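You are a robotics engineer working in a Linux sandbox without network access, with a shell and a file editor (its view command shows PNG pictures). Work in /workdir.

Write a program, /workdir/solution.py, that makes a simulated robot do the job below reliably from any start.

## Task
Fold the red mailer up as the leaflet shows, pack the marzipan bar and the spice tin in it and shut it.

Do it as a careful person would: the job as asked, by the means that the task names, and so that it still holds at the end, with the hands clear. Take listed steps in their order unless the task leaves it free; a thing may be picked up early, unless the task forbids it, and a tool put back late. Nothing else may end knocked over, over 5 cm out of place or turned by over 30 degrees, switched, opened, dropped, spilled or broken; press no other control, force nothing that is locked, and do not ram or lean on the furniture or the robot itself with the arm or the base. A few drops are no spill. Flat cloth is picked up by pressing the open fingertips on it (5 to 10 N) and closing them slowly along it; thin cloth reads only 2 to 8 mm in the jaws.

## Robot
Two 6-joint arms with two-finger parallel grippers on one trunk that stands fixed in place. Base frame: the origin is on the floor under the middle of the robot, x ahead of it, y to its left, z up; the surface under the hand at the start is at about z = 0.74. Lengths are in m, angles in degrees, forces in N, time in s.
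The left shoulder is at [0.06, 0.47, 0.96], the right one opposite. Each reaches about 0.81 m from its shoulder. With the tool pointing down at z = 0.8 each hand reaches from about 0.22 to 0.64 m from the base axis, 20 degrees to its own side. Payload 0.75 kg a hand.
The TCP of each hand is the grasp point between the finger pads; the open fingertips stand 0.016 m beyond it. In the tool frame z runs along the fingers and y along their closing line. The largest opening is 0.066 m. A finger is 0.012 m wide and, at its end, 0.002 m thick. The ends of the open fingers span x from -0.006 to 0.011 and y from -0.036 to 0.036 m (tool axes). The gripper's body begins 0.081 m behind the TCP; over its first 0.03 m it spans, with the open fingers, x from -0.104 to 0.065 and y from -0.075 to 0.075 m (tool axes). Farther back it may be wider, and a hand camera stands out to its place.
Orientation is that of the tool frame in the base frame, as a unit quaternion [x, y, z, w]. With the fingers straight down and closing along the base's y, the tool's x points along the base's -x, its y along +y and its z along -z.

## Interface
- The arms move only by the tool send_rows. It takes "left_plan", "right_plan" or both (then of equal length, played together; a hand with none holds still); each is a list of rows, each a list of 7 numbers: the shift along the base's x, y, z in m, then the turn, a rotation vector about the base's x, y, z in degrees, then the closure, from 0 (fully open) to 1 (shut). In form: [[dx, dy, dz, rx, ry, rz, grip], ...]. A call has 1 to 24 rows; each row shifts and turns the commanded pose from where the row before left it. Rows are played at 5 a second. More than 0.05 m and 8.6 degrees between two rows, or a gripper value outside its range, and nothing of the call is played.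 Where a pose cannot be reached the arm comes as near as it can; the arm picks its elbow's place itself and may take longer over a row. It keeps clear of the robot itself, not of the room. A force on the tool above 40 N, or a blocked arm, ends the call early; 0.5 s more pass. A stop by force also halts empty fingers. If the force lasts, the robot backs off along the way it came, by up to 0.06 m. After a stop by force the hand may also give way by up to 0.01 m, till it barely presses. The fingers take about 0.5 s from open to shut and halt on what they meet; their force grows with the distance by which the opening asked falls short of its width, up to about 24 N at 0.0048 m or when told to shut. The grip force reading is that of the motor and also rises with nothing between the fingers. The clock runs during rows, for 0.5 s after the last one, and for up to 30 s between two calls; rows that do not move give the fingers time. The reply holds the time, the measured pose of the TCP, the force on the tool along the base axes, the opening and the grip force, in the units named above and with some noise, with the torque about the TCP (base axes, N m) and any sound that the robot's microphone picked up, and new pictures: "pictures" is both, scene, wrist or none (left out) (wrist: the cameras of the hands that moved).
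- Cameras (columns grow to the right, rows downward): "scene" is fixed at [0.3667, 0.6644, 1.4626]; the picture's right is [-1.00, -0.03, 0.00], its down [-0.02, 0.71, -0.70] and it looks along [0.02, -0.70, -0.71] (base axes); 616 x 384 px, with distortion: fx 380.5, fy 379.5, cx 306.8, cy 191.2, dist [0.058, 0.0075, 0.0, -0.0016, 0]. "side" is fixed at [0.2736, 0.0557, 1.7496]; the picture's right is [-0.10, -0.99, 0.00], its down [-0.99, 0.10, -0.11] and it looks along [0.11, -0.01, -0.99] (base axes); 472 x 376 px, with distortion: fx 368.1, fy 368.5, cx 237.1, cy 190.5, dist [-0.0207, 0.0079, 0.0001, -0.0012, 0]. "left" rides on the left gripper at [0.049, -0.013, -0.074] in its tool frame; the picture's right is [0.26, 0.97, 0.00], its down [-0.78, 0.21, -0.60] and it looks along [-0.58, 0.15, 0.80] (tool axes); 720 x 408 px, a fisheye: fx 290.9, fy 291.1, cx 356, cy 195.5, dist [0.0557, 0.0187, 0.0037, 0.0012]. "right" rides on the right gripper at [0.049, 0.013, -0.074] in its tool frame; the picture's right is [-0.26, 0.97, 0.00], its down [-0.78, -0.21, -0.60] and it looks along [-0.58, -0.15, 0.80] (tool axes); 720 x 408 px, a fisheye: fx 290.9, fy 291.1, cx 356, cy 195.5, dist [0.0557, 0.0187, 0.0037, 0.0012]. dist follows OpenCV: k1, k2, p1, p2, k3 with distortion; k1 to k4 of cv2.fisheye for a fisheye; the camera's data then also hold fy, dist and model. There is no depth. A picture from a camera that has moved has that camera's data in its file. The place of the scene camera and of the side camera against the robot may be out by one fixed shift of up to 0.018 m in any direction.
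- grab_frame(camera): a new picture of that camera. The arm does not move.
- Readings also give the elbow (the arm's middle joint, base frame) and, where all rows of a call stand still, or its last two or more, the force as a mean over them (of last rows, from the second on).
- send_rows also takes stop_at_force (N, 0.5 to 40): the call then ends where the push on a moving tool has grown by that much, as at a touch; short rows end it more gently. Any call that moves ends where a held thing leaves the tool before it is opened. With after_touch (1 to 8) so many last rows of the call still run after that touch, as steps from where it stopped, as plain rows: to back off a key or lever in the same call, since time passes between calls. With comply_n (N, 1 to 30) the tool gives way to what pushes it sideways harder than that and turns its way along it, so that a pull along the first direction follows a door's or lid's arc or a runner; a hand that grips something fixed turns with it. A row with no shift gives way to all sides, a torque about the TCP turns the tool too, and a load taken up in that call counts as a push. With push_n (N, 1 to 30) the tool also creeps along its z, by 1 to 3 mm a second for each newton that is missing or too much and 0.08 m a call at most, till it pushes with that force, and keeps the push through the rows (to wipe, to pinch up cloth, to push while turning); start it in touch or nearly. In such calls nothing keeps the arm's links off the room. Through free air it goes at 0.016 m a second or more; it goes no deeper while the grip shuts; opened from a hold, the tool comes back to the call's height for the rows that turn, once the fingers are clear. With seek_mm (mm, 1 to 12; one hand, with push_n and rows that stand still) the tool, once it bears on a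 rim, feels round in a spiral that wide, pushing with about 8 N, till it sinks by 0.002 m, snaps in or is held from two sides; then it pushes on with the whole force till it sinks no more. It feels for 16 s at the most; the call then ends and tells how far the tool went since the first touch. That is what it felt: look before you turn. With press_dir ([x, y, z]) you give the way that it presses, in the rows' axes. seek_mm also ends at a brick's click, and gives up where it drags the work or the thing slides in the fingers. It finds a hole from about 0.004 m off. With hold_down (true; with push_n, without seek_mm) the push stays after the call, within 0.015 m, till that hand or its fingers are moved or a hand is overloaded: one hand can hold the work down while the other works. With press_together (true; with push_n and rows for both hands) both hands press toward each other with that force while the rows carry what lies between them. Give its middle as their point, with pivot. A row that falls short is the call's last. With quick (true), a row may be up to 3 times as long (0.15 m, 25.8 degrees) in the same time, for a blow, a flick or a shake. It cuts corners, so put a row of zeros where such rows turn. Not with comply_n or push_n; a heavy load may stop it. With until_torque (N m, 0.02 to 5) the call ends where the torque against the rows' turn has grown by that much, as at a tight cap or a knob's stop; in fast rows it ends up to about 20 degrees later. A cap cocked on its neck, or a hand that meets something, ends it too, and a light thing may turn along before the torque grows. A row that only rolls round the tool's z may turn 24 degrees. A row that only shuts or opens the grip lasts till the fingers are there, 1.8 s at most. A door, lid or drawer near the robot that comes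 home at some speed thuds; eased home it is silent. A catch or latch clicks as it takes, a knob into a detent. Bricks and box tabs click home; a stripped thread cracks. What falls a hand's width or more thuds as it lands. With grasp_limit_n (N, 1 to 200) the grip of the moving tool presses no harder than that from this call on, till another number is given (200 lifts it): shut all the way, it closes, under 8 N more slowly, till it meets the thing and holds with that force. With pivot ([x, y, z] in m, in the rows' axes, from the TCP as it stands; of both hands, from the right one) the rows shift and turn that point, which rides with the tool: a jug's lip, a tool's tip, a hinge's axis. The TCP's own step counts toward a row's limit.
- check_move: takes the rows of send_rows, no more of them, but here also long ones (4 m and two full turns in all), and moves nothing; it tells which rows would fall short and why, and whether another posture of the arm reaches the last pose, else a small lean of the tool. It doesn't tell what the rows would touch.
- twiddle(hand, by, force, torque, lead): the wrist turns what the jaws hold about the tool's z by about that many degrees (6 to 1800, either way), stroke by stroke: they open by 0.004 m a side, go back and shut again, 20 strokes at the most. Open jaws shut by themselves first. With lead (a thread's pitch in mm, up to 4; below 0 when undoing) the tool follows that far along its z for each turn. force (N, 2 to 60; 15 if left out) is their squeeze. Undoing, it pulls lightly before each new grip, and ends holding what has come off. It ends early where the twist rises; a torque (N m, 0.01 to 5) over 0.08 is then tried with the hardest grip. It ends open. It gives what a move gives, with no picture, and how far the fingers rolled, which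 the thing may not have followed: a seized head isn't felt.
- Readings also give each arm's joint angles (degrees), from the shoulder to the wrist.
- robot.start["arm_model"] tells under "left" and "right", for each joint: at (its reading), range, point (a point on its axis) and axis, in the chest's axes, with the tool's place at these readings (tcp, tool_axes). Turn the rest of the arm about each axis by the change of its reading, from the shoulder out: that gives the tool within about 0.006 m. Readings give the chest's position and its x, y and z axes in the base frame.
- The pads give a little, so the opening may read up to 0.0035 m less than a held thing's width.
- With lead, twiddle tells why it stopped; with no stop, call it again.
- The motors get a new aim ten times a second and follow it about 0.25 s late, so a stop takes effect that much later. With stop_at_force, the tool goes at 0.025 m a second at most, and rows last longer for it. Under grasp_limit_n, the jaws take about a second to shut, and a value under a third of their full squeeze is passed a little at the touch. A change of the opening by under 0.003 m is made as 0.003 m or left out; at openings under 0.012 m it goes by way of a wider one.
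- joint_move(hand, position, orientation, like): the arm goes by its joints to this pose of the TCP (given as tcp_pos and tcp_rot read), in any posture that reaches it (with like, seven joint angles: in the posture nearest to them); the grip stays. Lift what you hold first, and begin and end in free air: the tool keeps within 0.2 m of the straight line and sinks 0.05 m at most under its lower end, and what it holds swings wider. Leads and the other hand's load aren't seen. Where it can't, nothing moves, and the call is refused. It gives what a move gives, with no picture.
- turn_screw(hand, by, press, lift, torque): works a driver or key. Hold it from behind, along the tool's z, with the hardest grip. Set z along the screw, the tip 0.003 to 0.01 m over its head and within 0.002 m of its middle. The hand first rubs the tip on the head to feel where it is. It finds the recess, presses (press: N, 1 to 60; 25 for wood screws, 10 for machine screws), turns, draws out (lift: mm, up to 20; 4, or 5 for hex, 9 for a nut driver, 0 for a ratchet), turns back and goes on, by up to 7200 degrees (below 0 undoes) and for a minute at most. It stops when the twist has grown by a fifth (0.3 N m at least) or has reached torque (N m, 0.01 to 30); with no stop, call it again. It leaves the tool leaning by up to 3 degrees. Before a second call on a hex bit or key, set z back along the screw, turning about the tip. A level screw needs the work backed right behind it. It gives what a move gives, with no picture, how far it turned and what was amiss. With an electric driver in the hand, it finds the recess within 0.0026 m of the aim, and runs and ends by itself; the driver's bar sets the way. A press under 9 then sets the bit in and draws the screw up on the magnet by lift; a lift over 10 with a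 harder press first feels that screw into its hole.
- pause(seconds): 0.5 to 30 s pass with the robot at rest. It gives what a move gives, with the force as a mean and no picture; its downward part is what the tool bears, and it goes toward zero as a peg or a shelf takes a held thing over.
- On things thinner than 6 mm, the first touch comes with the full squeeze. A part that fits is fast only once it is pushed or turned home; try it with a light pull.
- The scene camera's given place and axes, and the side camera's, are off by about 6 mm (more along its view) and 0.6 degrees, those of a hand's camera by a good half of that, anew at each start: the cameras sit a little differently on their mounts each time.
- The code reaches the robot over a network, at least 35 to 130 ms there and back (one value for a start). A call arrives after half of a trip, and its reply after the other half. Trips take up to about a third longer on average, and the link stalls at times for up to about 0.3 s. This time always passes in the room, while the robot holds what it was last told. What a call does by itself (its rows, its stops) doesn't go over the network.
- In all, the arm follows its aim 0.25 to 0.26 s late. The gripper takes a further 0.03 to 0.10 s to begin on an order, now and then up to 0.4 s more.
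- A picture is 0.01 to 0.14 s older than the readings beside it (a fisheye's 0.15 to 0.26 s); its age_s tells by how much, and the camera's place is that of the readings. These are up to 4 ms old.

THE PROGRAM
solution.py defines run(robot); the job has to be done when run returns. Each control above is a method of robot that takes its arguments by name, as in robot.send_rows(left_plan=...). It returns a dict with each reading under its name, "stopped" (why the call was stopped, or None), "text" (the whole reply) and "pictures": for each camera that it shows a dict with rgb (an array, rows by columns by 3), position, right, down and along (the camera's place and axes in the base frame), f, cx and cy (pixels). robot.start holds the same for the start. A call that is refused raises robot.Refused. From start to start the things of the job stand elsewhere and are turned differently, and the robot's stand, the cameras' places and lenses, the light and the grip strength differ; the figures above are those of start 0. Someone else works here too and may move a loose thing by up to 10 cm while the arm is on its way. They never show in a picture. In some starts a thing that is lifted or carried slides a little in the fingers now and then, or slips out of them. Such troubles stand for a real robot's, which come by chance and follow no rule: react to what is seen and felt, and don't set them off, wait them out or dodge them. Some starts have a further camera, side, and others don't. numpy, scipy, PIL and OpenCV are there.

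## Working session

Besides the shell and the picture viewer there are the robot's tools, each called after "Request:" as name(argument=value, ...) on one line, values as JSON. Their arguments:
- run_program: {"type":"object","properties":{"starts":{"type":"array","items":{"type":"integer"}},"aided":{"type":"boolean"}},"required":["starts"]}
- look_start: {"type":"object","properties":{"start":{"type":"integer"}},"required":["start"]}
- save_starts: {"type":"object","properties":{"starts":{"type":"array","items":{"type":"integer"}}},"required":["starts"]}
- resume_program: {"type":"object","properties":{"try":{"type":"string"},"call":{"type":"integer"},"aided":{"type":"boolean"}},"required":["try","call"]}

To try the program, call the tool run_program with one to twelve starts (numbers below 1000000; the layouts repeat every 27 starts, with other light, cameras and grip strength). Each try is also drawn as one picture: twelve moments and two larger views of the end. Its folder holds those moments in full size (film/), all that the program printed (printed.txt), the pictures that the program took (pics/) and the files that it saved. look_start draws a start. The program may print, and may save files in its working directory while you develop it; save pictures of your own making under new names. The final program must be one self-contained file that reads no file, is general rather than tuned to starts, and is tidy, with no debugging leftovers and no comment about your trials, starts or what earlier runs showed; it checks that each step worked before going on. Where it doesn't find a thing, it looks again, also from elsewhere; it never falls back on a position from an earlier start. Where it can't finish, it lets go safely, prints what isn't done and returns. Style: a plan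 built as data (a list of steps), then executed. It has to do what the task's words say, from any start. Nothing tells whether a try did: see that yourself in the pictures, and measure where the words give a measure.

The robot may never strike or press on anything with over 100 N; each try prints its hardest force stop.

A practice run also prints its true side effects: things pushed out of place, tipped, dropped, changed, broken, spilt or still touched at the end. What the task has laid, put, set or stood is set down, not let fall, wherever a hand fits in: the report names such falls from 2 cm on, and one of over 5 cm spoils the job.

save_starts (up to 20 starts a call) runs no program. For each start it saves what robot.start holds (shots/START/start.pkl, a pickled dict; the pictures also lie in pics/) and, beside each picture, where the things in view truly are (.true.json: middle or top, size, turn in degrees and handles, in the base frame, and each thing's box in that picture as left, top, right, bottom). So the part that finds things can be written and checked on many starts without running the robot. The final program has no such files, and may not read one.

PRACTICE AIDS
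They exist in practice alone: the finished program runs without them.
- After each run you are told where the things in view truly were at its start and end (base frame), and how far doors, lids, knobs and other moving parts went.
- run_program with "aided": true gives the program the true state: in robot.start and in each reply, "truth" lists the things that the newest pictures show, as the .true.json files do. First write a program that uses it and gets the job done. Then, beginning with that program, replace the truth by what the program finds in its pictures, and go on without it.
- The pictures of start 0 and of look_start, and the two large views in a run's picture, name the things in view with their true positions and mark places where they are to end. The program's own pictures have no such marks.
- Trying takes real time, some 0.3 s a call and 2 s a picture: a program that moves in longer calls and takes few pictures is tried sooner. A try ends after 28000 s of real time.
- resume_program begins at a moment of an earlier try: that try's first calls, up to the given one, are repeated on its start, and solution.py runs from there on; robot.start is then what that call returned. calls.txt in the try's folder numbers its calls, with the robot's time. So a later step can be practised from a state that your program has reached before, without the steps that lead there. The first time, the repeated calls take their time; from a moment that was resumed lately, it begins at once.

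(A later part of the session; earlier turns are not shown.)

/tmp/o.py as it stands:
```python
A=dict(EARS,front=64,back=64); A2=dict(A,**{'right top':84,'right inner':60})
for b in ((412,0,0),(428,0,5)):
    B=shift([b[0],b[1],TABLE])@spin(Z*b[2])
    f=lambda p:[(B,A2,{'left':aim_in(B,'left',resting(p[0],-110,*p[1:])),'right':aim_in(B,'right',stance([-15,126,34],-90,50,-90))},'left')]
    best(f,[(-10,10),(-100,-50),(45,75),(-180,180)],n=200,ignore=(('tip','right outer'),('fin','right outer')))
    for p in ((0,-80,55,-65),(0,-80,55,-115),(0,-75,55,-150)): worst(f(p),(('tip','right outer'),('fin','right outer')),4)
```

```bash
cd /workdir; cat src/a_geom.py src/b_card.py; cat dev/o.py; cat tools/mk.sh tools/step.sh
```

```text
from contextlib import suppress
from copy import deepcopy

import cv2
import numpy as np
from scipy.ndimage import map_coordinates
from scipy.optimize import least_squares
from scipy.spatial.transform import Rotation

# Lengths are in mm and angles in degrees; a pose is a 4 x 4 matrix.
HANDS = ('left', 'right')
TABLE = 740.0
EASEL = 630.0  # nothing of the leaflet's easel stands nearer than this
X, Y, Z = np.eye(3)
RAD = np.pi / 180


def sin(a):
    return np.sin(np.radians(a))


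def cos(a):
    return np.cos(np.radians(a))


def unit(v):
    v = np.asarray(v, float)
    return v / (np.linalg.norm(v, axis=-1, keepdims=True) + 1e-12)


def shift(v):
    pose = np.eye(4)
    pose[:3, 3] = v
    return pose


def spin(vector, about=(0, 0, 0)):
    """The turn by a rotation vector about a point."""
    pose = np.eye(4)
    pose[:3, :3] = cv2.Rodrigues(np.asarray(vector, float) * RAD)[0]
    pose[:3, 3] = about - pose[:3, :3] @ np.asarray(about, float)
    return pose


def rotation_vector(matrix):
    return Rotation.from_matrix(matrix[:3, :3]).as_rotvec(degrees=True)


def apply(pose, points):
    return np.asarray(points, float) @ pose[:3, :3].T + pose[:3, 3]


def inverse(pose):
    result = np.eye(4)
    result[:3, :3] = pose[:3, :3].T
    result[:3, 3] = -pose[:3, :3].T @ pose[:3, 3]
    return result


def blend(a, b, share):
    pose = spin(rotation_vector(b @ inverse(a)) * share) @ a
    pose[:3, 3] = a[:3, 3] + (b[:3, 3] - a[:3, 3]) * share
    return pose


# ---------------------------------------------------------------- arms

SHOULDER = {'left': np.array([60.0, 470, 960]), 'right': np.array([60.0, -470, 960])}
UPPER_ARM, FOREARM, WRIST = 305.9, 300.0, 199.7


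def forward(hand, q, longer=(0, 0)):
    """The tool's pose at joint angles q, the joints' axes and points on them."""
    waist = spin(Z * q[0])
    upper = waist @ spin(Y * (q[1] - 90))
    fore = upper @ spin(Y * q[2])
    rolled = fore @ spin(X * q[3])
    bent = rolled @ spin(Y * q[4])
    elbow = SHOULDER[hand] + upper[:3, 0] * (UPPER_ARM + longer[0])
    wrist = elbow + fore[:3, 0] * (FOREARM + longer[1])
    pose = bent @ spin(X * q[5]) @ spin(Y * 90)
    pose[:3, 3] = wrist + bent[:3, 0] * WRIST
    axes = np.array([Z, waist[:3, 1], waist[:3, 1], fore[:3, 0], rolled[:3, 1], bent[:3, 0]])
    return pose, axes, np.array([SHOULDER[hand], SHOULDER[hand], elbow, wrist, wrist, wrist])


def backward(hand, pose, longer=(0, 0)):
    """The joint angles that put the tool at this pose."""
    a, b = UPPER_ARM + longer[0], FOREARM + longer[1]
    w = pose[:3, 3] - WRIST * pose[:3, 2] - SHOULDER[hand]
    d = min(np.linalg.norm(w), a + b - 0.1)
    waist = np.arctan2(w[1], w[0]) / RAD
    rise = (np.arctan2(w[2], np.hypot(w[0], w[1])) + np.arccos((a * a + d * d - b * b) / (2 * a * d))) / RAD
    elbow = 180 - np.arccos((a * a + b * b - d * d) / (2 * a * b)) / RAD
    local = inverse(spin(Z * waist) @ spin(Y * (elbow - rise))) @ pose
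    bend = np.arccos(np.clip(local[0, 2], -1, 1)) / RAD
    roll = np.arctan2(local[1, 2], -local[2, 2]) / RAD
    local = inverse(spin(X * roll) @ spin(Y * bend)) @ local
    return np.array([waist, 90 - rise, elbow, roll, bend, np.arctan2(local[2, 1], local[1, 1]) / RAD])


def read_pose(reply, hand):
    pose = shift(np.array(reply[hand + '_tcp_pos']) * 1000)
    pose[:3, :3] = Rotation.from_quat(reply[hand + '_tcp_rot']).as_matrix()
    return pose


# ---------------------------------------------------------------- cameras

def camera_pose(picture):
    pose = shift(np.array(picture['position']) * 1000)
    pose[:3, :3] = Rotation.from_matrix(np.c_[picture['right'], picture['down'], picture['along']]).as_matrix()
    return pose


def to_pixels(picture, points):
    """Where points, given in a fisheye camera's own axes, lie in its picture."""
    k = picture['dist']
    r = np.hypot(points[..., 0], points[..., 1]) + 1e-9
    t = np.arctan2(r, points[..., 2])
    s = t * (1 + t**2 * (k[0] + t**2 * (k[1] + t**2 * (k[2] + t**2 * k[3])))) / r
    return points[..., :2] * s[..., None] * [picture['f'], picture['fy']] + [picture['cx'], picture['cy']]


def to_rays(picture, pixels):
    k = picture['dist']
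    p = (np.asarray(pixels, float) - [picture['cx'], picture['cy']]) / [picture['f'], picture['fy']]
    t = r = np.linalg.norm(p, axis=-1, keepdims=True) + 1e-9
    for _ in range(10):
        t = r / (1 + t**2 * (k[0] + t**2 * (k[1] + t**2 * (k[2] + t**2 * k[3]))))
    return np.concatenate([p / r * np.sin(t), np.cos(t)], -1)


def sample(image, pixels):
    return map_coordinates(image, [pixels[..., 1], pixels[..., 0]], order=1, mode='nearest')


# ---------------------------------------------------------------- the mailer's blank
# Its own axes: x from the floor's middle toward the lid, y to the left, z up from the table.

CARD = 2.8
RIM = 66.3  # the height of a finished side wall
MOST_FACES = 14


def mirrored(half):
    return half + [(x, -y) for x, y in half[::-1]]


def describe_blank():
    """For each panel: its parent, its crease (a point, and the axis it folds up about) and its outline."""
    panels = {
        'floor': (None, None, None, mirrored([(-56.5, 98.3), (56.5, 98.3)])),
        'front': ('floor', (-56.5, 0), Y, mirrored([(-119.1, 94.5), (-56.5, 94.5)])),
        'back': ('floor', (56.5, 0), -Y, mirrored([(56.5, 94.5), (119.7, 94.5)])),
        'lid': ('back', (119.7, 0), -Y, mirrored([(119.7, 87.5), (229, 87.5)])),
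        'tuck': ('lid', (229, 0), -Y,
                 mirrored([(229, 80), (268, 80), (275.3, 78.3), (281.2, 73.5), (284.6, 67), (285.6, 60)])),
    }
    ear = [(61, 95), (117.7, 95), (115.8, 121.2), (102.4, 145.6), (64.5, 145.6), (61, 142)]
    wing = [(122.7, 87), (129.8, 103.9), (144.8, 121.5), (171, 139.2), (204.7, 139.2), (222.5, 87)]
    for side, s in zip(HANDS, (1, -1)):
        for name, parent, crease, outline in (
                ('front ear', 'front', 95, [(-x, y) for x, y in ear]),
                ('back ear', 'back', 95, ear),
                ('outer', 'floor', 98.3, [(-58.2, 98.3), (58.2, 98.3), (58.2, 161.3), (-58.2, 161.3)]),
                ('top', side + ' outer', 161.3, [(-54.2, 161.3), (54.2, 161.3), (54, 168), (-54, 168)]),
                ('inner', side + ' top', 168, [(-54, 168), (54, 168), (51.1, 228.1), (-51.1, 228.1)]),
                ('wing', 'lid', 87, wing)):
            panels[f'{side} {name}'] = (parent, (0, s * crease), s * X, [(x, s * y) for x, y in outline])
    return panels


def points_along(corners, spacing, offset=0.0):
    """Points along a polygon's sides, and the side that each lies on."""
    counts = np.maximum(np.linalg.norm(np.roll(corners, -1, 0) - corners, axis=1) // spacing, 1).astype(int)
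    side = np.repeat(np.arange(len(corners)), counts)
    share = np.concatenate([(np.arange(count) + offset) / count for count in counts])[:, None]
    return corners[side] + share * (np.roll(corners, -1, 0) - corners)[side], side


class Panel:
    """A flat convex piece of the blank."""

    def __init__(self, name, parent, crease, axis, outline):
        self.parent, self.axis = parent, axis
        self.crease = crease and np.array([*crease, CARD / 2])
        self.corners = corners = np.array(outline, float)
        normals = unit((np.roll(corners, -1, 0) - corners)[:, ::-1] * [1, -1])
        normals *= np.sign(((corners - corners.mean(0)) * normals).sum(1))[:, None]
        self.normals = np.resize(np.vstack([np.c_[normals, 0 * normals[:, 0]], Z, -Z]), (MOST_FACES, 3))
        self.limits = np.resize(np.r_[(corners * normals).sum(1), CARD, 0], MOST_FACES)
        middle = np.c_[corners, np.full(len(corners), CARD / 2)]
        self.shape = points_along(middle, 20)[0]
        rim, side = points_along(middle, 4, 0.5)
        notch = (name == 'front') & (rim[:, 0] < -119) & (abs(rim[:, 1]) < 12)
        tabs = (abs(rim[:, 1]) > 228) & (abs(abs(rim[:, 0]) - 30) < 12)
        self.rim, self.outward = rim[~notch & ~tabs], self.normals[side[~notch & ~tabs]]
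        self.cut = None

    def holds(self, points):
        return (points @ self.normals.T < self.limits).all(1)


def make_panels():
    """The panels, each knowing which points of its rim are cut and which lie on a crease."""
    panels = {name: Panel(name, *data) for name, data in describe_blank().items()}
    for panel in panels.values():
        panel.cut = ~np.any([next_one.holds(panel.rim + panel.outward) for next_one in panels.values()], 0)
    return panels


PANELS = make_panels()
CREASES = list(PANELS)[1:]


def fold_up(angles):
    """The pose of each panel, in the mailer's axes, at these crease angles."""
    poses = {'floor': np.eye(4)}
    for name in CREASES:
        panel = PANELS[name]
        poses[name] = poses[panel.parent] @ spin(panel.axis * angles.get(name, 0), panel.crease)
    return poses


def solids(poses):
    """The outward normals of the faces of the panels at these poses, and how far out along them the faces lie."""
    normals = np.array([PANELS[name].normals @ pose[:3, :3].T for name, pose in poses.items()])
    limits = [PANELS[name].limits + own @ pose[:3, 3] for own, (name, pose) in zip(normals, poses.items())]
    return normals, np.array(limits)


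def first_hit(poses, origin, rays):
    """How far along each ray it meets the first panel, or infinity."""
    normals, limits = solids(poses)
    rate = normals @ rays.T
    reach = (limits - normals @ origin)[..., None] / np.where(abs(rate) < 1e-9, 1e-9, rate)
    enters, leaves = np.where(rate < -1e-9, reach, 0).max(1), np.where(rate < -1e-9, np.inf, reach).min(1)
    return np.where(enters < leaves, enters, np.inf).min(0)


def carried_by(crease):
    """The panels that move when this crease bends."""
    return [crease] + [name for child in CREASES if PANELS[child].parent == crease for name in carried_by(child)]


def rolled(side, outer, knee):
    """The crease angles of a side, by that of its outer wall and the bend from there to its inner wall."""
    top = np.interp(knee, (0, 20, 45, 135, 150, 180), (0, 11, 33, 122, 115, 90))
    return {side + ' outer': outer, side + ' top': top, side + ' inner': knee - top}


def bend_of(angles, crease):
    """A crease's angle; a side's knee is the bend of the two creases along its top together."""
    if crease.endswith('knee'):
        return sum(angles[crease.replace('knee', part)] for part in ('top', 'inner'))
    return angles[crease]


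def states_of(crease):
    """The angles that a crease may stand at; an outer wall stands for its whole side."""
    if crease.endswith('outer'):
        return [rolled(crease.split()[0], outer, knee) for outer in range(0, 97, 6) for knee in range(0, 181, 12)]
    least, most, step = {'front': (0, 106, 3), 'back': (0, 102, 2), 'lid': (-8, 100, 2), 'tuck': (-5, 115, 5),
                         'ear': (-24, 128, 4), 'wing': (-4, 128, 4)}[crease.split()[-1]]
    return [{crease: angle} for angle in range(least, most, step)]
STOP = 99
#!/bin/sh
cd /workdir; cat src/[a-y]_*.py dev/dbg.py "$@" > solution.py; python3 -m py_compile solution.py
#!/bin/sh
# step.sh RUN_START STEP count keys hands [nth] [skip]
cd /workdir; d=runs/$(echo $1 | sed 's/_/_start/'); n=$(grep "^STEP $2 " $d/log.txt | sed -n "${6:-1}p" | sed 's/.*call \([0-9]*\).*/\1/')
grep -B1 "^STEP $2 .*call $n " $d/log.txt | head -1 | cut -c1-170
python3 tools/h.py $1 $((n+1+${7:-0})) $((n+$3)) $4 $5 | grep -v "survey\|settle" | sed -E 's/ [a-z_]+:[0-9]+>(follow|drive):[0-9]+/ \1/; s/ [a-z_]+:[0-9]+>([a-z_]+):[^ ]*/ \1/; s/ w0//g; s/\.[0-9]//g' | cut -c1-170
```

```bash
cd /workdir; cat src/c_track.py src/d_find.py
```

```text
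# ---------------------------------------------------------------- seeing

FINGER_END = np.array([[10.62, 8.85, 4], [9.27, 0.08, 16], [-1.12, 0, 16], [-5.3, 1.11, 4]])
FINGER = ((16, (-1, 9.3), 0, 2), (4, (-5.3, 11), 0.5, 9), (-55, (-30, 25), 3, 29), (-75, (-30, 25), 3, 30))  # z, x, y
TIP = np.array([4.0, 0, 16])

TABLE_TINT = np.array([100, 122, 138]) / 120
COARSE = 3  # searches work on pictures this much smaller


def clear_part(picture, opening, mount):
    """Which pixels lie in the lens's circle and clear of the hand's own fingers."""
    height, width = picture['rgb'].shape[:2]
    clear = np.zeros((height, width), np.uint8)
    cv2.circle(clear, (int(picture['cx']), int(picture['cy'])), 340, 1, -1)
    cv2.rectangle(clear, (0, 0), (width - 1, height - 1), 0, 5)
    for side in (-1, 1):
        cuts = [np.array([[x, side * (opening / 2 + y), z] for x in across for y in (inner, outer)])
                for z, across, inner, outer in FINGER]
        for a, b in zip(cuts[:-1], cuts[1:]):
            for part in np.arange(0, 1, 0.125):
                corners = np.vstack([a + (b - a) * share for share in (part, part + 0.125)])
                pixels = np.int32(to_pixels(picture, apply(inverse(mount), corners)))
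                cv2.fillConvexPoly(clear, cv2.convexHull(pixels), 0)
    return cv2.erode(clear, np.ones((5, 5))) > 0


def shows(mask, pixels):
    return sample(mask.astype(np.float32), pixels) > 0.5


def filled(mask):
    """The mask without its specks and thin stripes, and with any lettering in it filled in."""
    mask = cv2.morphologyEx(mask.astype(np.uint8), cv2.MORPH_OPEN, np.ones((3, 3)))
    return cv2.morphologyEx(mask, cv2.MORPH_CLOSE, cv2.getStructuringElement(cv2.MORPH_ELLIPSE, (13, 13))) > 0


class View:
    """A hand camera's picture, with the arm's joint readings and a sorting of its colours."""

    def __init__(self, hand, picture, q, opening, mount):
        self.hand, self.picture, self.q, self.opening = hand, picture, q, opening
        self.clear = clear_part(picture, opening, mount)
        rgb = cv2.GaussianBlur(picture['rgb'].astype(np.float32), (0, 0), 0.8)
        tint, glaring = rgb / (rgb.mean(2, keepdims=True) + 1), (rgb[..., :2].min(2) > 225) & self.clear
        bluish = (tint[..., 1] - tint[..., 0] > 0.07) & (tint[..., 2] - tint[..., 0] > 0.06) & (rgb.mean(2) > 70)
        if bluish.sum() > 5000:
            rgb *= (TABLE_TINT / np.median(tint[bluish], 0)).astype(np.float32)
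        self.light, self.warmth = np.log(rgb.max(2) + 10), rgb @ [1, -0.5, -0.5]
        rgb *= self.clear[..., None]
        total = rgb.sum(2) + 30
        r, g, b = rgb.transpose(2, 0, 1) / total
        self.red = (r - g > 0.14) & (g - b < 0.09)
        self.table = (b - r > 0.045) & (g - r > 0.02) & (g - b < 0.02) & (total > 110)
        self.green = filled((g - np.maximum(r, b) > 0.05) & (total > 70))
        self.cream = filled((r - b > 0.03) & (g - b > 0.015) & (r - g > -0.04) & ~self.red & (total > 230) | glaring)
        self.ground = self.table | (total > 420) & (rgb.min(2) > 0.75 * rgb.max(2))
        self.other = self.table | (total > 200) & (r - g < 0.1)
        beige = (g - b - 0.13 * np.clip(r - g, 0, None)).clip(0) * total * (r > g)
        self.cuts = cv2.morphologyEx(beige, cv2.MORPH_TOPHAT, np.ones((13, 13))) / 20
        near_cuts = cv2.GaussianBlur(cv2.dilate(self.cuts - 0.4, np.ones((5, 5))).clip(0, 1), (0, 0), 2)
        self.stripe_evidence = 8 * near_cuts - 3 * (self.red | self.ground)

    def evidence(self, pro, contra):
        """A small picture: 1 where a thing's colour shows, -1 where something else does, 0 where it may be hidden."""
        return cv2.resize(pro - (contra & ~pro).astype(np.float32), None, fx=1 / COARSE, fy=1 / COARSE,
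                          interpolation=cv2.INTER_AREA)

    def inside(self, pixels):
        return shows(self.clear, pixels)


def find_mount(view, mount):
    """How the camera sits shifted on its mount, from the outline of the open fingertips."""
    points, normals = [], []

    def pixels(where):
        return to_pixels(view.picture, apply(inverse(mount), where))

    for side in (-1, 1):
        corners = (FINGER_END + Y * view.opening / 2) * [1, side, 1]
        for a, b in zip(corners[:-1], corners[1:]):
            normal = unit((pixels(b) - pixels(a))[::-1] * [1, -1])
            points += list(np.linspace(a, b, 11)[1:-1])
            normals += [normal * np.sign(normal @ (pixels(a) - pixels(corners.mean(0))))] * 9
    points, normals, steps = np.array(points), np.array(normals), np.arange(-12, 12.1, 0.8)
    moves = np.stack(np.meshgrid(steps, steps, steps * 1.6), -1).reshape(-1, 3) @ mount[:3, :3].T
    tried = pixels(points[::2] - moves[:, None])
    contrast = sample(view.light, tried + 2.5 * normals[::2]) - sample(view.light, tried - 2.5 * normals[::2])
    move = moves[np.clip(contrast, -0.1, 0.35).mean(1).argmax()]
    for reach in (4, 2.5):
        along, start = np.linspace(-reach, reach, 17), pixels(points - move)
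        rise = np.diff(np.exp(sample(view.light, start[:, None] + along[:, None] * normals[:, None])), axis=1)
        weight = np.clip(rise, 0, None)**3 + 1e-9
        seen = start + normals * (weight @ (along[1:] + along[:-1]) / 2 / weight.sum(1))[:, None]
        move = least_squares(lambda m: ((pixels(points - m) - seen) * normals).sum(1), move, loss='cauchy',
                             f_scale=0.5).x
    return move


def twists(axes, points):
    """Per degree, the twists of turns about these axes through these points."""
    return np.c_[axes, np.cross(points, axes)] * RAD


def slides(directions):
    return np.c_[0 * directions, directions]


class Estimate:
    """What is known of the arms' true geometry, the mailer's place and its creases, with the uncertainty of it."""

    # Per arm: joint offsets, the base's shift and tilt, link lengths, the camera's turn and shift, its lens, edge bias.
    ARM = np.r_[[1.4] * 6, [3.0] * 3, [0.7] * 3, [2.0] * 2, [0.35] * 3, [0.4] * 3, 0.7, 0.5]
    BOX = 2 * len(ARM)
    FOLD = BOX + 6

    def __init__(self, mounts):
        self.mounts, self.handled = mounts, set()
        self.mean = np.zeros(self.FOLD + len(CREASES))
        self.mean[self.BOX + 2] = TABLE
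        self.cov = np.diag(np.r_[self.ARM, self.ARM, 15, 15, 0.05, 0.02, 0.02, 5, [0.1] * len(CREASES)]**2)
        self.calibration = self.mean.copy(), self.cov.copy()

    def arm(self, hand):
        start = HANDS.index(hand) * len(self.ARM)
        return slice(start, start + len(self.ARM))

    def stand(self, hand):
        own = self.mean[self.arm(hand)]
        return shift(own[6:9]) @ spin(own[9:12], SHOULDER[hand])

    def tool(self, hand, q):
        """Where the tool truly is at these joint readings."""
        own = self.mean[self.arm(hand)]
        return self.stand(hand) @ forward(hand, q + own[:6], own[12:14])[0]

    def joints(self, hand, pose):
        """The joint readings at which the tool truly is at this pose."""
        own = self.mean[self.arm(hand)]
        return backward(hand, inverse(self.stand(hand)) @ pose, own[12:14]) - own[:6]

    def camera(self, view):
        own = self.mean[self.arm(view.hand)]
        return self.tool(view.hand, view.q) @ shift(own[17:20]) @ spin(own[14:17], TIP) @ self.mounts[view.hand]

    @property
    def box(self):
        place = self.mean[self.BOX:self.FOLD]
        return shift(place[:3]) @ spin([*place[3:5], 0]) @ spin(Z * place[5])

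    @property
    def place(self):
        return self.mean[self.BOX + np.array([0, 1, 5])]

    @property
    def angles(self):
        return dict(zip(CREASES, self.mean[self.FOLD:]))

    def forget(self, index, spread, value=None):
        self.cov[index, :] = self.cov[:, index] = 0
        self.cov[index, index] = spread**2
        if value is not None:
            self.mean[index] = value

    def expect(self, crease, angle, spread):
        self.handled.add(crease)
        self.forget(self.FOLD + CREASES.index(crease), spread, angle)

    def put(self, place, distance, turn):
        """The mailer stands at this x, y and yaw, within about this much."""
        for index, value, spread in zip((0, 1, 5), place, (distance, distance, turn)):
            self.forget(self.BOX + index, spread, value)

    def loosened(self):
        """A copy to be fitted to new pictures: it has the arms as calibrated, and the creases may have given."""
        result = deepcopy(self)
        result.mean, result.cov = deepcopy(self.calibration)
        result.put(self.place, 4, 2)
        for crease in self.handled:
            result.expect(crease, self.angles[crease], 3)
        return result

    def camera_twists(self, view):
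        own, stand = self.mean[self.arm(view.hand)], self.stand(view.hand)
        pose, axes, points = forward(view.hand, view.q + own[:6], own[12:14])
        pose, axes, points = stand @ pose, axes @ stand[:3, :3].T, apply(stand, points)
        return np.vstack([twists(axes, points), slides(np.eye(3)), twists(np.eye(3), points[0]),
                          slides(unit(np.diff(points[1:4], axis=0))),
                          twists(pose[:3, :3].T, apply(pose, TIP)), slides(pose[:3, :3].T)])

    def lens(self, view):
        return np.array([view.picture['cx'], view.picture['cy']]), 1 + self.mean[self.arm(view.hand)][20] / 100

    def pixels(self, view, eye, points):
        centre, scale = self.lens(view)
        return (to_pixels(view.picture, apply(inverse(eye), points)) - centre) * scale + centre

    def placed(self, changed=()):
        box = self.box
        return {name: box @ pose for name, pose in fold_up({**self.angles, **dict(changed)}).items()}

    def edges(self, view, eye, margin=5):
        """The points of the panels' rims that are in view: their places, pixels, normals in the picture and panels,
        whether each stands against the background, and how wide the card's cut face shows there."""
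        poses, parts = self.placed(), []
        for name, panel in PANELS.items():
            pose, sight = poses[name], unit(apply(inverse(poses[name]), eye[:3, 3]) - panel.rim)
            facing, face = (sight * panel.outward).sum(1), np.sign(sight[:, 2:]) * Z
            level = np.where(facing > 0, -1.0 * ~panel.cut, 1)[:, None] * face
            parts.append((apply(pose, panel.rim + level * CARD / 2), np.cross(panel.outward, Z) @ pose[:3, :3].T,
                          (panel.outward - np.sign(facing)[:, None] * face) @ pose[:3, :3].T,
                          np.full(len(facing), name), facing * panel.cut * CARD))
        points, along, outward, owner, band = map(np.concatenate, zip(*parts))
        pixels = self.pixels(view, eye, points)
        normals = unit((self.pixels(view, eye, points + along) - pixels)[:, ::-1] * [1, -1])
        normals *= np.sign(((self.pixels(view, eye, points + outward) - pixels) * normals).sum(1))[:, None]
        centre, scale = self.lens(view)
        distance = np.linalg.norm(points - eye[:3, 3], axis=1)
        band = band.clip(0) * view.picture['f'] / distance
        probes = pixels + np.array([0 * band, band / 2 + 2, band / 2 + margin])[..., None] * normals
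        rays = to_rays(view.picture, (probes - centre) / scale + centre).reshape(-1, 3) @ eye[:3, :3].T
        hits = first_hit(poses, eye[:3, 3], rays).reshape(3, -1)
        keep = view.inside(pixels) & (hits[0] > distance - 4)
        return [a[keep] for a in (points, pixels, normals, owner, np.isinf(hits[1:]).all(0), band)]

    def compare(self, view, eye, reach):
        """How far the seen edges lie from the expected ones, how that changes with the estimate and the eye,
        and how many pixels a mm is there."""
        points, pixels, normals, owner, free, band = self.edges(view, eye)
        gap = np.r_[outline_gaps(view, pixels, normals, reach), cut_gaps(view, pixels, normals, min(reach, 8))]
        found = np.r_[free, (band > 2) & (reach < 15)] & np.isfinite(gap)
        bias = (np.arange(len(gap)) < len(free))[found]
        points, pixels, normals, owner = (np.concatenate([a, a])[found] for a in (points, pixels, normals, owner))
        slope = np.stack([((self.pixels(view, eye, points + e * 0.1) - pixels) * normals).sum(1) * 10
                          for e in np.eye(3)], 1)
        wrench, poses = np.c_[np.cross(points, slope), slope], self.placed()
        rates = np.zeros((len(points), len(self.mean)))
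        rates[:, self.arm(view.hand)] = np.c_[-wrench @ self.camera_twists(view).T,
                                              ((pixels - self.lens(view)[0]) * normals).sum(1) / 100, bias]
        rates[:, self.BOX:self.FOLD] = wrench @ np.vstack([slides(np.eye(3)), twists(np.eye(3), self.box[:3, 3])]).T
        for index, crease in enumerate(CREASES, self.FOLD):
            panel, pose = PANELS[crease], poses[crease]
            twist = twists(pose[None, :3, :3] @ panel.axis, apply(pose, panel.crease))[0]
            rates[:, index] = wrench @ twist * np.isin(owner, carried_by(crease))
        wobble = -wrench @ np.vstack([slides(np.eye(3)), twists(np.eye(3), eye[:3, 3])]).T
        gap = gap[found] - bias * self.mean[self.arm(view.hand)][21]
        return gap, np.c_[rates, wobble], np.linalg.norm(slope, axis=1)

    def update(self, views, reaches=(12, 8, 6, 4, 3, 3), eyes=None, wobble=(0.4, 0.15)):
        """Fits the estimate to the edges in these pictures; eyes are first guesses of the cameras' poses."""
        size = len(self.mean)
        prior = np.r_[self.mean, np.zeros(6 * len(views))]
        state = prior.copy()
        for i, (view, eye) in enumerate(zip(views, eyes or ())):
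            known = self.camera(view)
            state[size + 6 * i:size + 6 * i + 6] = *(eye - known)[:3, 3], *rotation_vector(eye @ inverse(known))
        certainty = np.diag(np.r_[np.zeros(size), np.tile(np.repeat(wobble, 3), len(views))**-2.0])
        certainty[:size, :size] = np.linalg.inv(self.cov)
        for reach in reaches:
            normal, pull = certainty.copy(), certainty @ (prior - state)
            for i, view in enumerate(views):
                own, eye = np.r_[size + 6 * i:size + 6 * i + 6], self.camera(view)
                eye = shift(state[own[:3]]) @ spin(state[own[3:]], eye[:3, 3]) @ eye
                (gap, rates, scale), columns = self.compare(view, eye, reach), np.r_[:size, own]
                slack = np.maximum(reach / 3, 0.7 * scale)
                weight = 1 / (1 + (gap / slack)**2)**2 / (1.5 + slack)**2
                normal[np.ix_(columns, columns)] += rates.T @ (rates * weight[:, None])
                pull[columns] += rates.T @ (gap * weight)
            state += np.linalg.solve(normal, pull)
            self.mean = state[:size].copy()
        self.cov = np.linalg.inv(normal)[:size, :size]

    def agreement(self, views, margin=4, without=()):
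        """How many points of the expected outline these pictures bear out, and how many they gainsay."""
        borne = gainsaid = 0
        for view in views:
            _, pixels, normals, owner, free, band = self.edges(view, self.camera(view), margin + 1)
            free &= ~np.isin(owner, without)
            inner, outer = (pixels + way * (band / 2 + margin)[:, None] * normals for way in (-1, 1))
            borne += (free & shows(view.red, inner) & shows(view.ground, outer)).sum()
            gainsaid += (free & (shows(view.ground, inner) | shows(view.red, outer))).sum()
        return borne, gainsaid


def outline_gaps(view, pixels, normals, reach):
    """How far along each normal the red gives way to the background."""
    steps = np.arange(-reach - 4, reach + 4.1)
    line = pixels[:, None] + steps[:, None] * normals[:, None]
    red, ground = shows(view.red, line), shows(view.ground, line)
    border = red[:, 1:-7] & red[:, 3:-5] & ~red[:, 4:-4] & ground[:, 7:-1] & ground[:, 8:]
    best = np.where(border, abs(steps[4:-4] - 0.5), np.inf).argmin(1)
    near = steps[4:-4][best, None] - 0.5 + np.linspace(-3, 3, 13)
    drop = -np.diff(sample(view.warmth, pixels[:, None] + near[..., None] * normals[:, None]), axis=1)
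    weight = np.clip(drop, 0, None)**2 + 1e-6
    return np.where(border.any(1), (weight * (near[:, 1:] + near[:, :-1]) / 2).sum(1) / weight.sum(1), np.nan)


def cut_gaps(view, pixels, normals, reach):
    """How far along each normal the pale stripe of a cut face lies."""
    steps = np.arange(-reach - 3, reach + 3.1)
    line, along = pixels[:, None] + steps[:, None] * normals[:, None], normals[:, None, ::-1] * [1, -1]
    stripe = np.mean([sample(view.cuts, line + aside * along) for aside in (-3, -1.5, 0, 1.5, 3)], 0)
    best = 3 + (stripe * np.exp(-(steps / reach)**2 / 2))[:, 3:-3].argmax(1)[:, None] + np.arange(-3, 4)
    weight = np.take_along_axis(stripe, best, 1)**2 + 1e-9
    return np.where(weight[:, 3] > 0.3, (weight * steps[best]).sum(1) / weight.sum(1), np.nan)


# ---------------------------------------------------------------- finding

def standing(x, y, yaw, height=0.0):
    return shift([x, y, TABLE + height]) @ spin(Z * yaw)


def second(pair):
    return pair[1]


def climb(score, start, steps):
    """The best place (x, y, yaw) near the start, and its score."""
    place, best = np.array(start, float), score(start)
    ways = np.stack(np.meshgrid(*[(-1, 0, 1)] * 3), -1).reshape(-1, 3)
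    ways = ways[np.isin(abs(ways).sum(1), (1, 2))] * [1, 1, 0.5]
    for step in steps:
        for _ in range(6):
            scores = [score(place + step * way) for way in ways]
            if max(scores) <= best:
                break
            place, best = place + step * ways[np.argmax(scores)], max(scores)
    return place, best


class Canvas:
    """Draws shapes as a camera would see them, to weigh them against what it does see."""

    def __init__(self, estimate, view, pro, contra):
        self.estimate, self.view, self.eye = estimate, view, estimate.camera(view)
        self.evidence = view.evidence(pro, contra)

    def pixels(self, points):
        return self.estimate.pixels(self.view, self.eye, points)

    def cover(self, shapes, convex=False):
        mask = np.zeros(self.evidence.shape, np.uint8)
        corners = np.int32(((self.pixels(np.vstack(shapes)) + 0.5) / COARSE - 0.5) * 16)
        for polygon in np.split(corners, np.cumsum([len(shape) for shape in shapes[:-1]], dtype=int)):
            cv2.fillPoly(mask, [cv2.convexHull(polygon) if convex else polygon], 1, shift=4)
        return mask > 0

    def weigh(self, shapes, convex=False):
        return self.evidence[self.cover(shapes, convex)].sum()

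    def stripes(self, poses, names):
        """How well the picture bears out those cut faces of these panels that it ought to show."""
        points = np.vstack([apply(poses[name], PANELS[name].rim[PANELS[name].cut]) for name in names])
        outward = np.vstack([PANELS[name].outward[PANELS[name].cut] @ poses[name][:3, :3].T for name in names])
        rays, pixels = points - self.eye[:3, 3], self.pixels(points)
        shown = self.view.inside(pixels) & ((unit(rays) * outward).sum(1) < -0.3)
        shown[shown] = first_hit(poses, self.eye[:3, 3], rays[shown]) > 0.98
        return sample(self.view.stripe_evidence, pixels[shown]).sum()


def card_canvases(estimate, views):
    return [Canvas(estimate, view, view.red, view.other) for view in views]


def best_place(estimate, canvases, starts, steps):
    """Where the mailer, folded as it is thought to be, best covers the red."""
    shapes = [apply(pose, PANELS[name].shape) for name, pose in fold_up(estimate.angles).items()]

    def score(place):
        pose = standing(*place)
        return sum(canvas.weigh([apply(pose, shape) for shape in shapes]) for canvas in canvases)

    return max((climb(score, start, steps) for start in starts), key=second)[0]


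def best_state(estimate, canvases, crease):
    """The angle of one crease that best covers the red, and lays the cut faces on their pale stripes."""
    moving, known = carried_by(crease), estimate.angles
    others = [apply(pose, PANELS[name].shape) for name, pose in estimate.placed().items() if name not in moving]
    uncovered = [canvas.evidence * ~canvas.cover(others) for canvas in canvases]

    def score(state):
        poses = estimate.placed(state)
        shapes = [apply(poses[name], PANELS[name].shape) for name in moving]
        total = -min(1.5 * max(abs(angle - known[name]) for name, angle in state.items()), 50)
        return total + sum(evidence[canvas.cover(shapes)].sum() + canvas.stripes(poses, moving)
                           for canvas, evidence in zip(canvases, uncovered))

    states = states_of(crease)
    return max([{name: known[name] for name in states[0]}] + states, key=score)


def fits(estimate, views):
    borne, gainsaid = estimate.agreement(views)
    return borne > 15 * len(views) and gainsaid < 0.15 * borne


def fitted(estimate, views, creases, starts):
    """A new estimate, with the mailer sought from these places on and these creases at any angle."""
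    prior = estimate.loosened()
    canvases = card_canvases(prior, views)
    prior.put(best_place(prior, canvases, starts, (16, 8, 4, 2)), 4, 2)
    result = deepcopy(prior)
    for attempt in range(3):
        changed = attempt == 0
        for crease in creases:
            state = best_state(result, canvases, crease)
            if attempt == 0 or any(abs(angle - result.angles[name]) > 5 for name, angle in state.items()):
                changed = True
                for name, angle in state.items():
                    prior.expect(name, angle, 5)
                    result.expect(name, angle, 5)
        if not changed:
            break
        prior.put(best_place(result, canvases, [result.place], (3,)), 4, 2)
        result = deepcopy(prior)
        result.update(views)
        canvases = card_canvases(result, views)
    return result


def places_around(place):
    return [place, *(place + np.diag([70, 70, 35])), *(place - np.diag([70, 70, 35]))]


def calibrated(estimate, views):
    """A new estimate, with the arms' geometry fitted to these pictures of the flat blank."""
    result = deepcopy(estimate)
    canvases = card_canvases(result, views)
    place = best_place(result, canvases, places_around(result.place), (24, 12, 6))
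    result.put(place, 15, 5)
    eyes = [result.box @ inverse(standing(*best_place(result, [canvas], [place], (8, 4, 2)))) @ canvas.eye
            for canvas in canvases]
    result.update(views, (25, 20, 16, 12, 8, 5, 4, 3, 3), eyes)
    result.calibration = result.mean.copy(), result.cov.copy()
    return result


class Item:
    """A flat block of one colour; how it is gripped, and the x, yaw, height and tilt at which it is packed."""

    def __init__(self, name, hand, size, colour, squeeze, lean, packed):
        self.name, self.hand, self.size, self.colour = name, hand, np.array(size), colour
        self.squeeze, self.lean, (self.x, self.yaw, self.height, self.tilt) = squeeze, lean, packed
        self.side = 1 if hand == 'left' else -1
        length, width, height = self.size / 2
        self.corners = np.array([(a * x, b * y, z) for x, y in ((length, width - 5), (length - 5, width), (0, width))
                                 for a in (-1, 1) for b in (-1, 1) for z in (0, 2 * height)])


TIN = Item('spice tin', 'right', (86, 53, 18), 'green', 12, 12, (2, 0, CARD, 0))
BAR = Item('marzipan bar', 'left', (110, 45, 18), 'cream', 5, 0, (8, 90, CARD + 18, 14))


def find_item(estimate, views, item, height=0.0):
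    """The x, y and yaw of an item that lies flat at this height, or None."""
    canvases = [Canvas(estimate, view, getattr(view, item.colour), view.table | view.red) for view in views]
    cells = np.stack(np.meshgrid(np.arange(215, EASEL - 10, 5), np.arange(-560, 561, 5)), -1)
    tops = np.concatenate([cells, np.full((*cells.shape[:2], 1), TABLE + height + item.size[2])], -1)
    seen = sum(sample(canvas.evidence.clip(0), canvas.pixels(tops) / COARSE) * canvas.view.inside(canvas.pixels(tops))
               * (unit(canvas.eye[:3, 3] - tops)[..., 2] > sin(30)) for canvas in canvases)
    likely = cv2.GaussianBlur(seen, (0, 0), 4)

    def covered(place):
        shape = apply(standing(*place, height), item.corners)
        return np.concatenate([canvas.evidence[canvas.cover([shape], True)] for canvas in canvases])

    def score(place):
        return covered(place).sum()

    found = []
    while likely.max() > 0.2 and len(found) < 4:
        start = cells[np.unravel_index(likely.argmax(), likely.shape)]
        likely[np.linalg.norm(cells - start, axis=2) < 70] = 0
        found.append(max((climb(score, [*start, yaw], (12, 6, 3)) for yaw in range(0, 180, 30)), key=second))
    for place, _ in sorted(found, key=second, reverse=True):
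        place = climb(score, place, (3, 1.5, 0.7))[0]
        evidence = covered(place)
        own, foreign = evidence.clip(0).sum(), -evidence.clip(None, 0).sum()
        if own > max(40, 0.4 * len(evidence)) and foreign < 0.25 * own:
            return place
    return None


def find_held(estimate, view, item, grasp):
    """The grasp as it now is, if the item has slid or turned between the fingers."""
    canvas = Canvas(estimate, view, getattr(view, item.colour), view.table | view.red)
    tool = estimate.tool(view.hand, view.q)

    def slid(way):
        return spin(Y * way[2], apply(grasp, TIP)) @ shift([way[0], 0, way[1]])

    def score(way):
        cost = 8 * np.linalg.norm(way * np.array([1, 3, 3]))
        return canvas.weigh([apply(tool @ inverse(grasp) @ slid(way), item.corners)], True) - cost

    return inverse(slid(climb(score, np.zeros(3), (6, 3, 1.5))[0])) @ grasp
```

```bash
cd /workdir; for s in 33 36; do echo "== $s"; grep -v "^CALL\|^  " runs/060_start$s/log.txt | cut -c1-220 | head -50; done
```

```text
== 33
STEP 0 find the blank call 0 t 0.0
STEP 1 set the spice tin aside call 14 t 18.0
STEP 2 set the marzipan bar aside call 30 t 48.3
STEP 3 raise the back wall call 46 t 74.5
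STEP 3 raise the back wall call 86 t 139.2
STEP 4 fold the back wall up call 119 t 193.0
STEP 5 fold the front wall up call 186 t 312.4
STEP 6 fold the right ears in call 222 t 393.4
STEP 7 fold the left ears in call 291 t 510.9
STEP 8 lift the right side call 328 t 582.3
STEP 9 bend the right side at its top call 367 t 653.7
STEP 10 stand both walls upright call 393 t 704.9
STEP 11 roll the right side in and lock it call 413 t 759.3
STEP 12 lift the left side call 453 t 821.8
STEP 13 bend the left side at its top call 479 t 876.3
STEP 14 roll the left side in and lock it call 503 t 926.7
STEP 15 pack the spice tin call 548 t 995.0
STEP 16 pack the marzipan bar call 582 t 1073.9
STEP 16 pack the marzipan bar call 619 t 1156.5
STEP 16 pack the marzipan bar call 656 t 1243.0
STEP 16 pack the marzipan bar call 693 t 1331.7
STEP 17 fold the left wing in call 722 t 1396.0
STEP 18 fold the right wing in call 800 t 1535.8
STEP 19 bend the tuck flap call 829 t 1593.7
STEP 20 shut the lid call 851 t 1642.9
END 892 1710.8 (406,1,741 y-3 t0) Lbe=89.5 Lfe=89.5 Li=85.0 Lo=89.6 Lt=94.4 Lw=92.7 Rbe=89.5 Rfe=89.5 Ri=85.3 Ro=89.6 Rt=94.0 Rw=93.7
== 36
STEP 0 find the blank call 0 t 0.0
STEP 1 set the spice tin aside call 14 t 18.7
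STEP 2 set the marzipan bar aside call 32 t 54.2
STEP 3 raise the back wall call 52 t 87.9
STEP 3 raise the back wall call 109 t 185.5
STEP 4 fold the back wall up call 142 t 240.4
STEP 5 fold the front wall up call 208 t 361.3
STEP 6 fold the right ears in call 243 t 443.3
STEP 7 fold the left ears in call 312 t 562.3
STEP 8 lift the right side call 348 t 634.7
STEP 9 bend the right side at its top call 388 t 709.0
STEP 10 stand both walls upright call 414 t 761.7
STEP 11 roll the right side in and lock it call 435 t 817.6
STEP 12 lift the left side call 475 t 882.8
STEP 13 bend the left side at its top call 501 t 938.1
STEP 14 roll the left side in and lock it call 525 t 988.3
STEP 15 pack the spice tin call 568 t 1055.5
STEP 16 pack the marzipan bar call 602 t 1135.4
STEP 17 fold the left wing in call 636 t 1204.4
STEP 18 fold the right wing in call 680 t 1288.2
STEP 19 bend the tuck flap call 709 t 1347.2
STEP 20 shut the lid call 732 t 1397.8
END 774 1468.0 (406,-5,741 y-3 t0) Lbe=90.0 Lfe=89.9 Li=86.0 Lo=89.6 Lt=93.3 Lw=89.0 Rbe=89.5 Rfe=89.5 Ri=85.3 Ro=89.6 Rt=94.0 Rw=94.6
```

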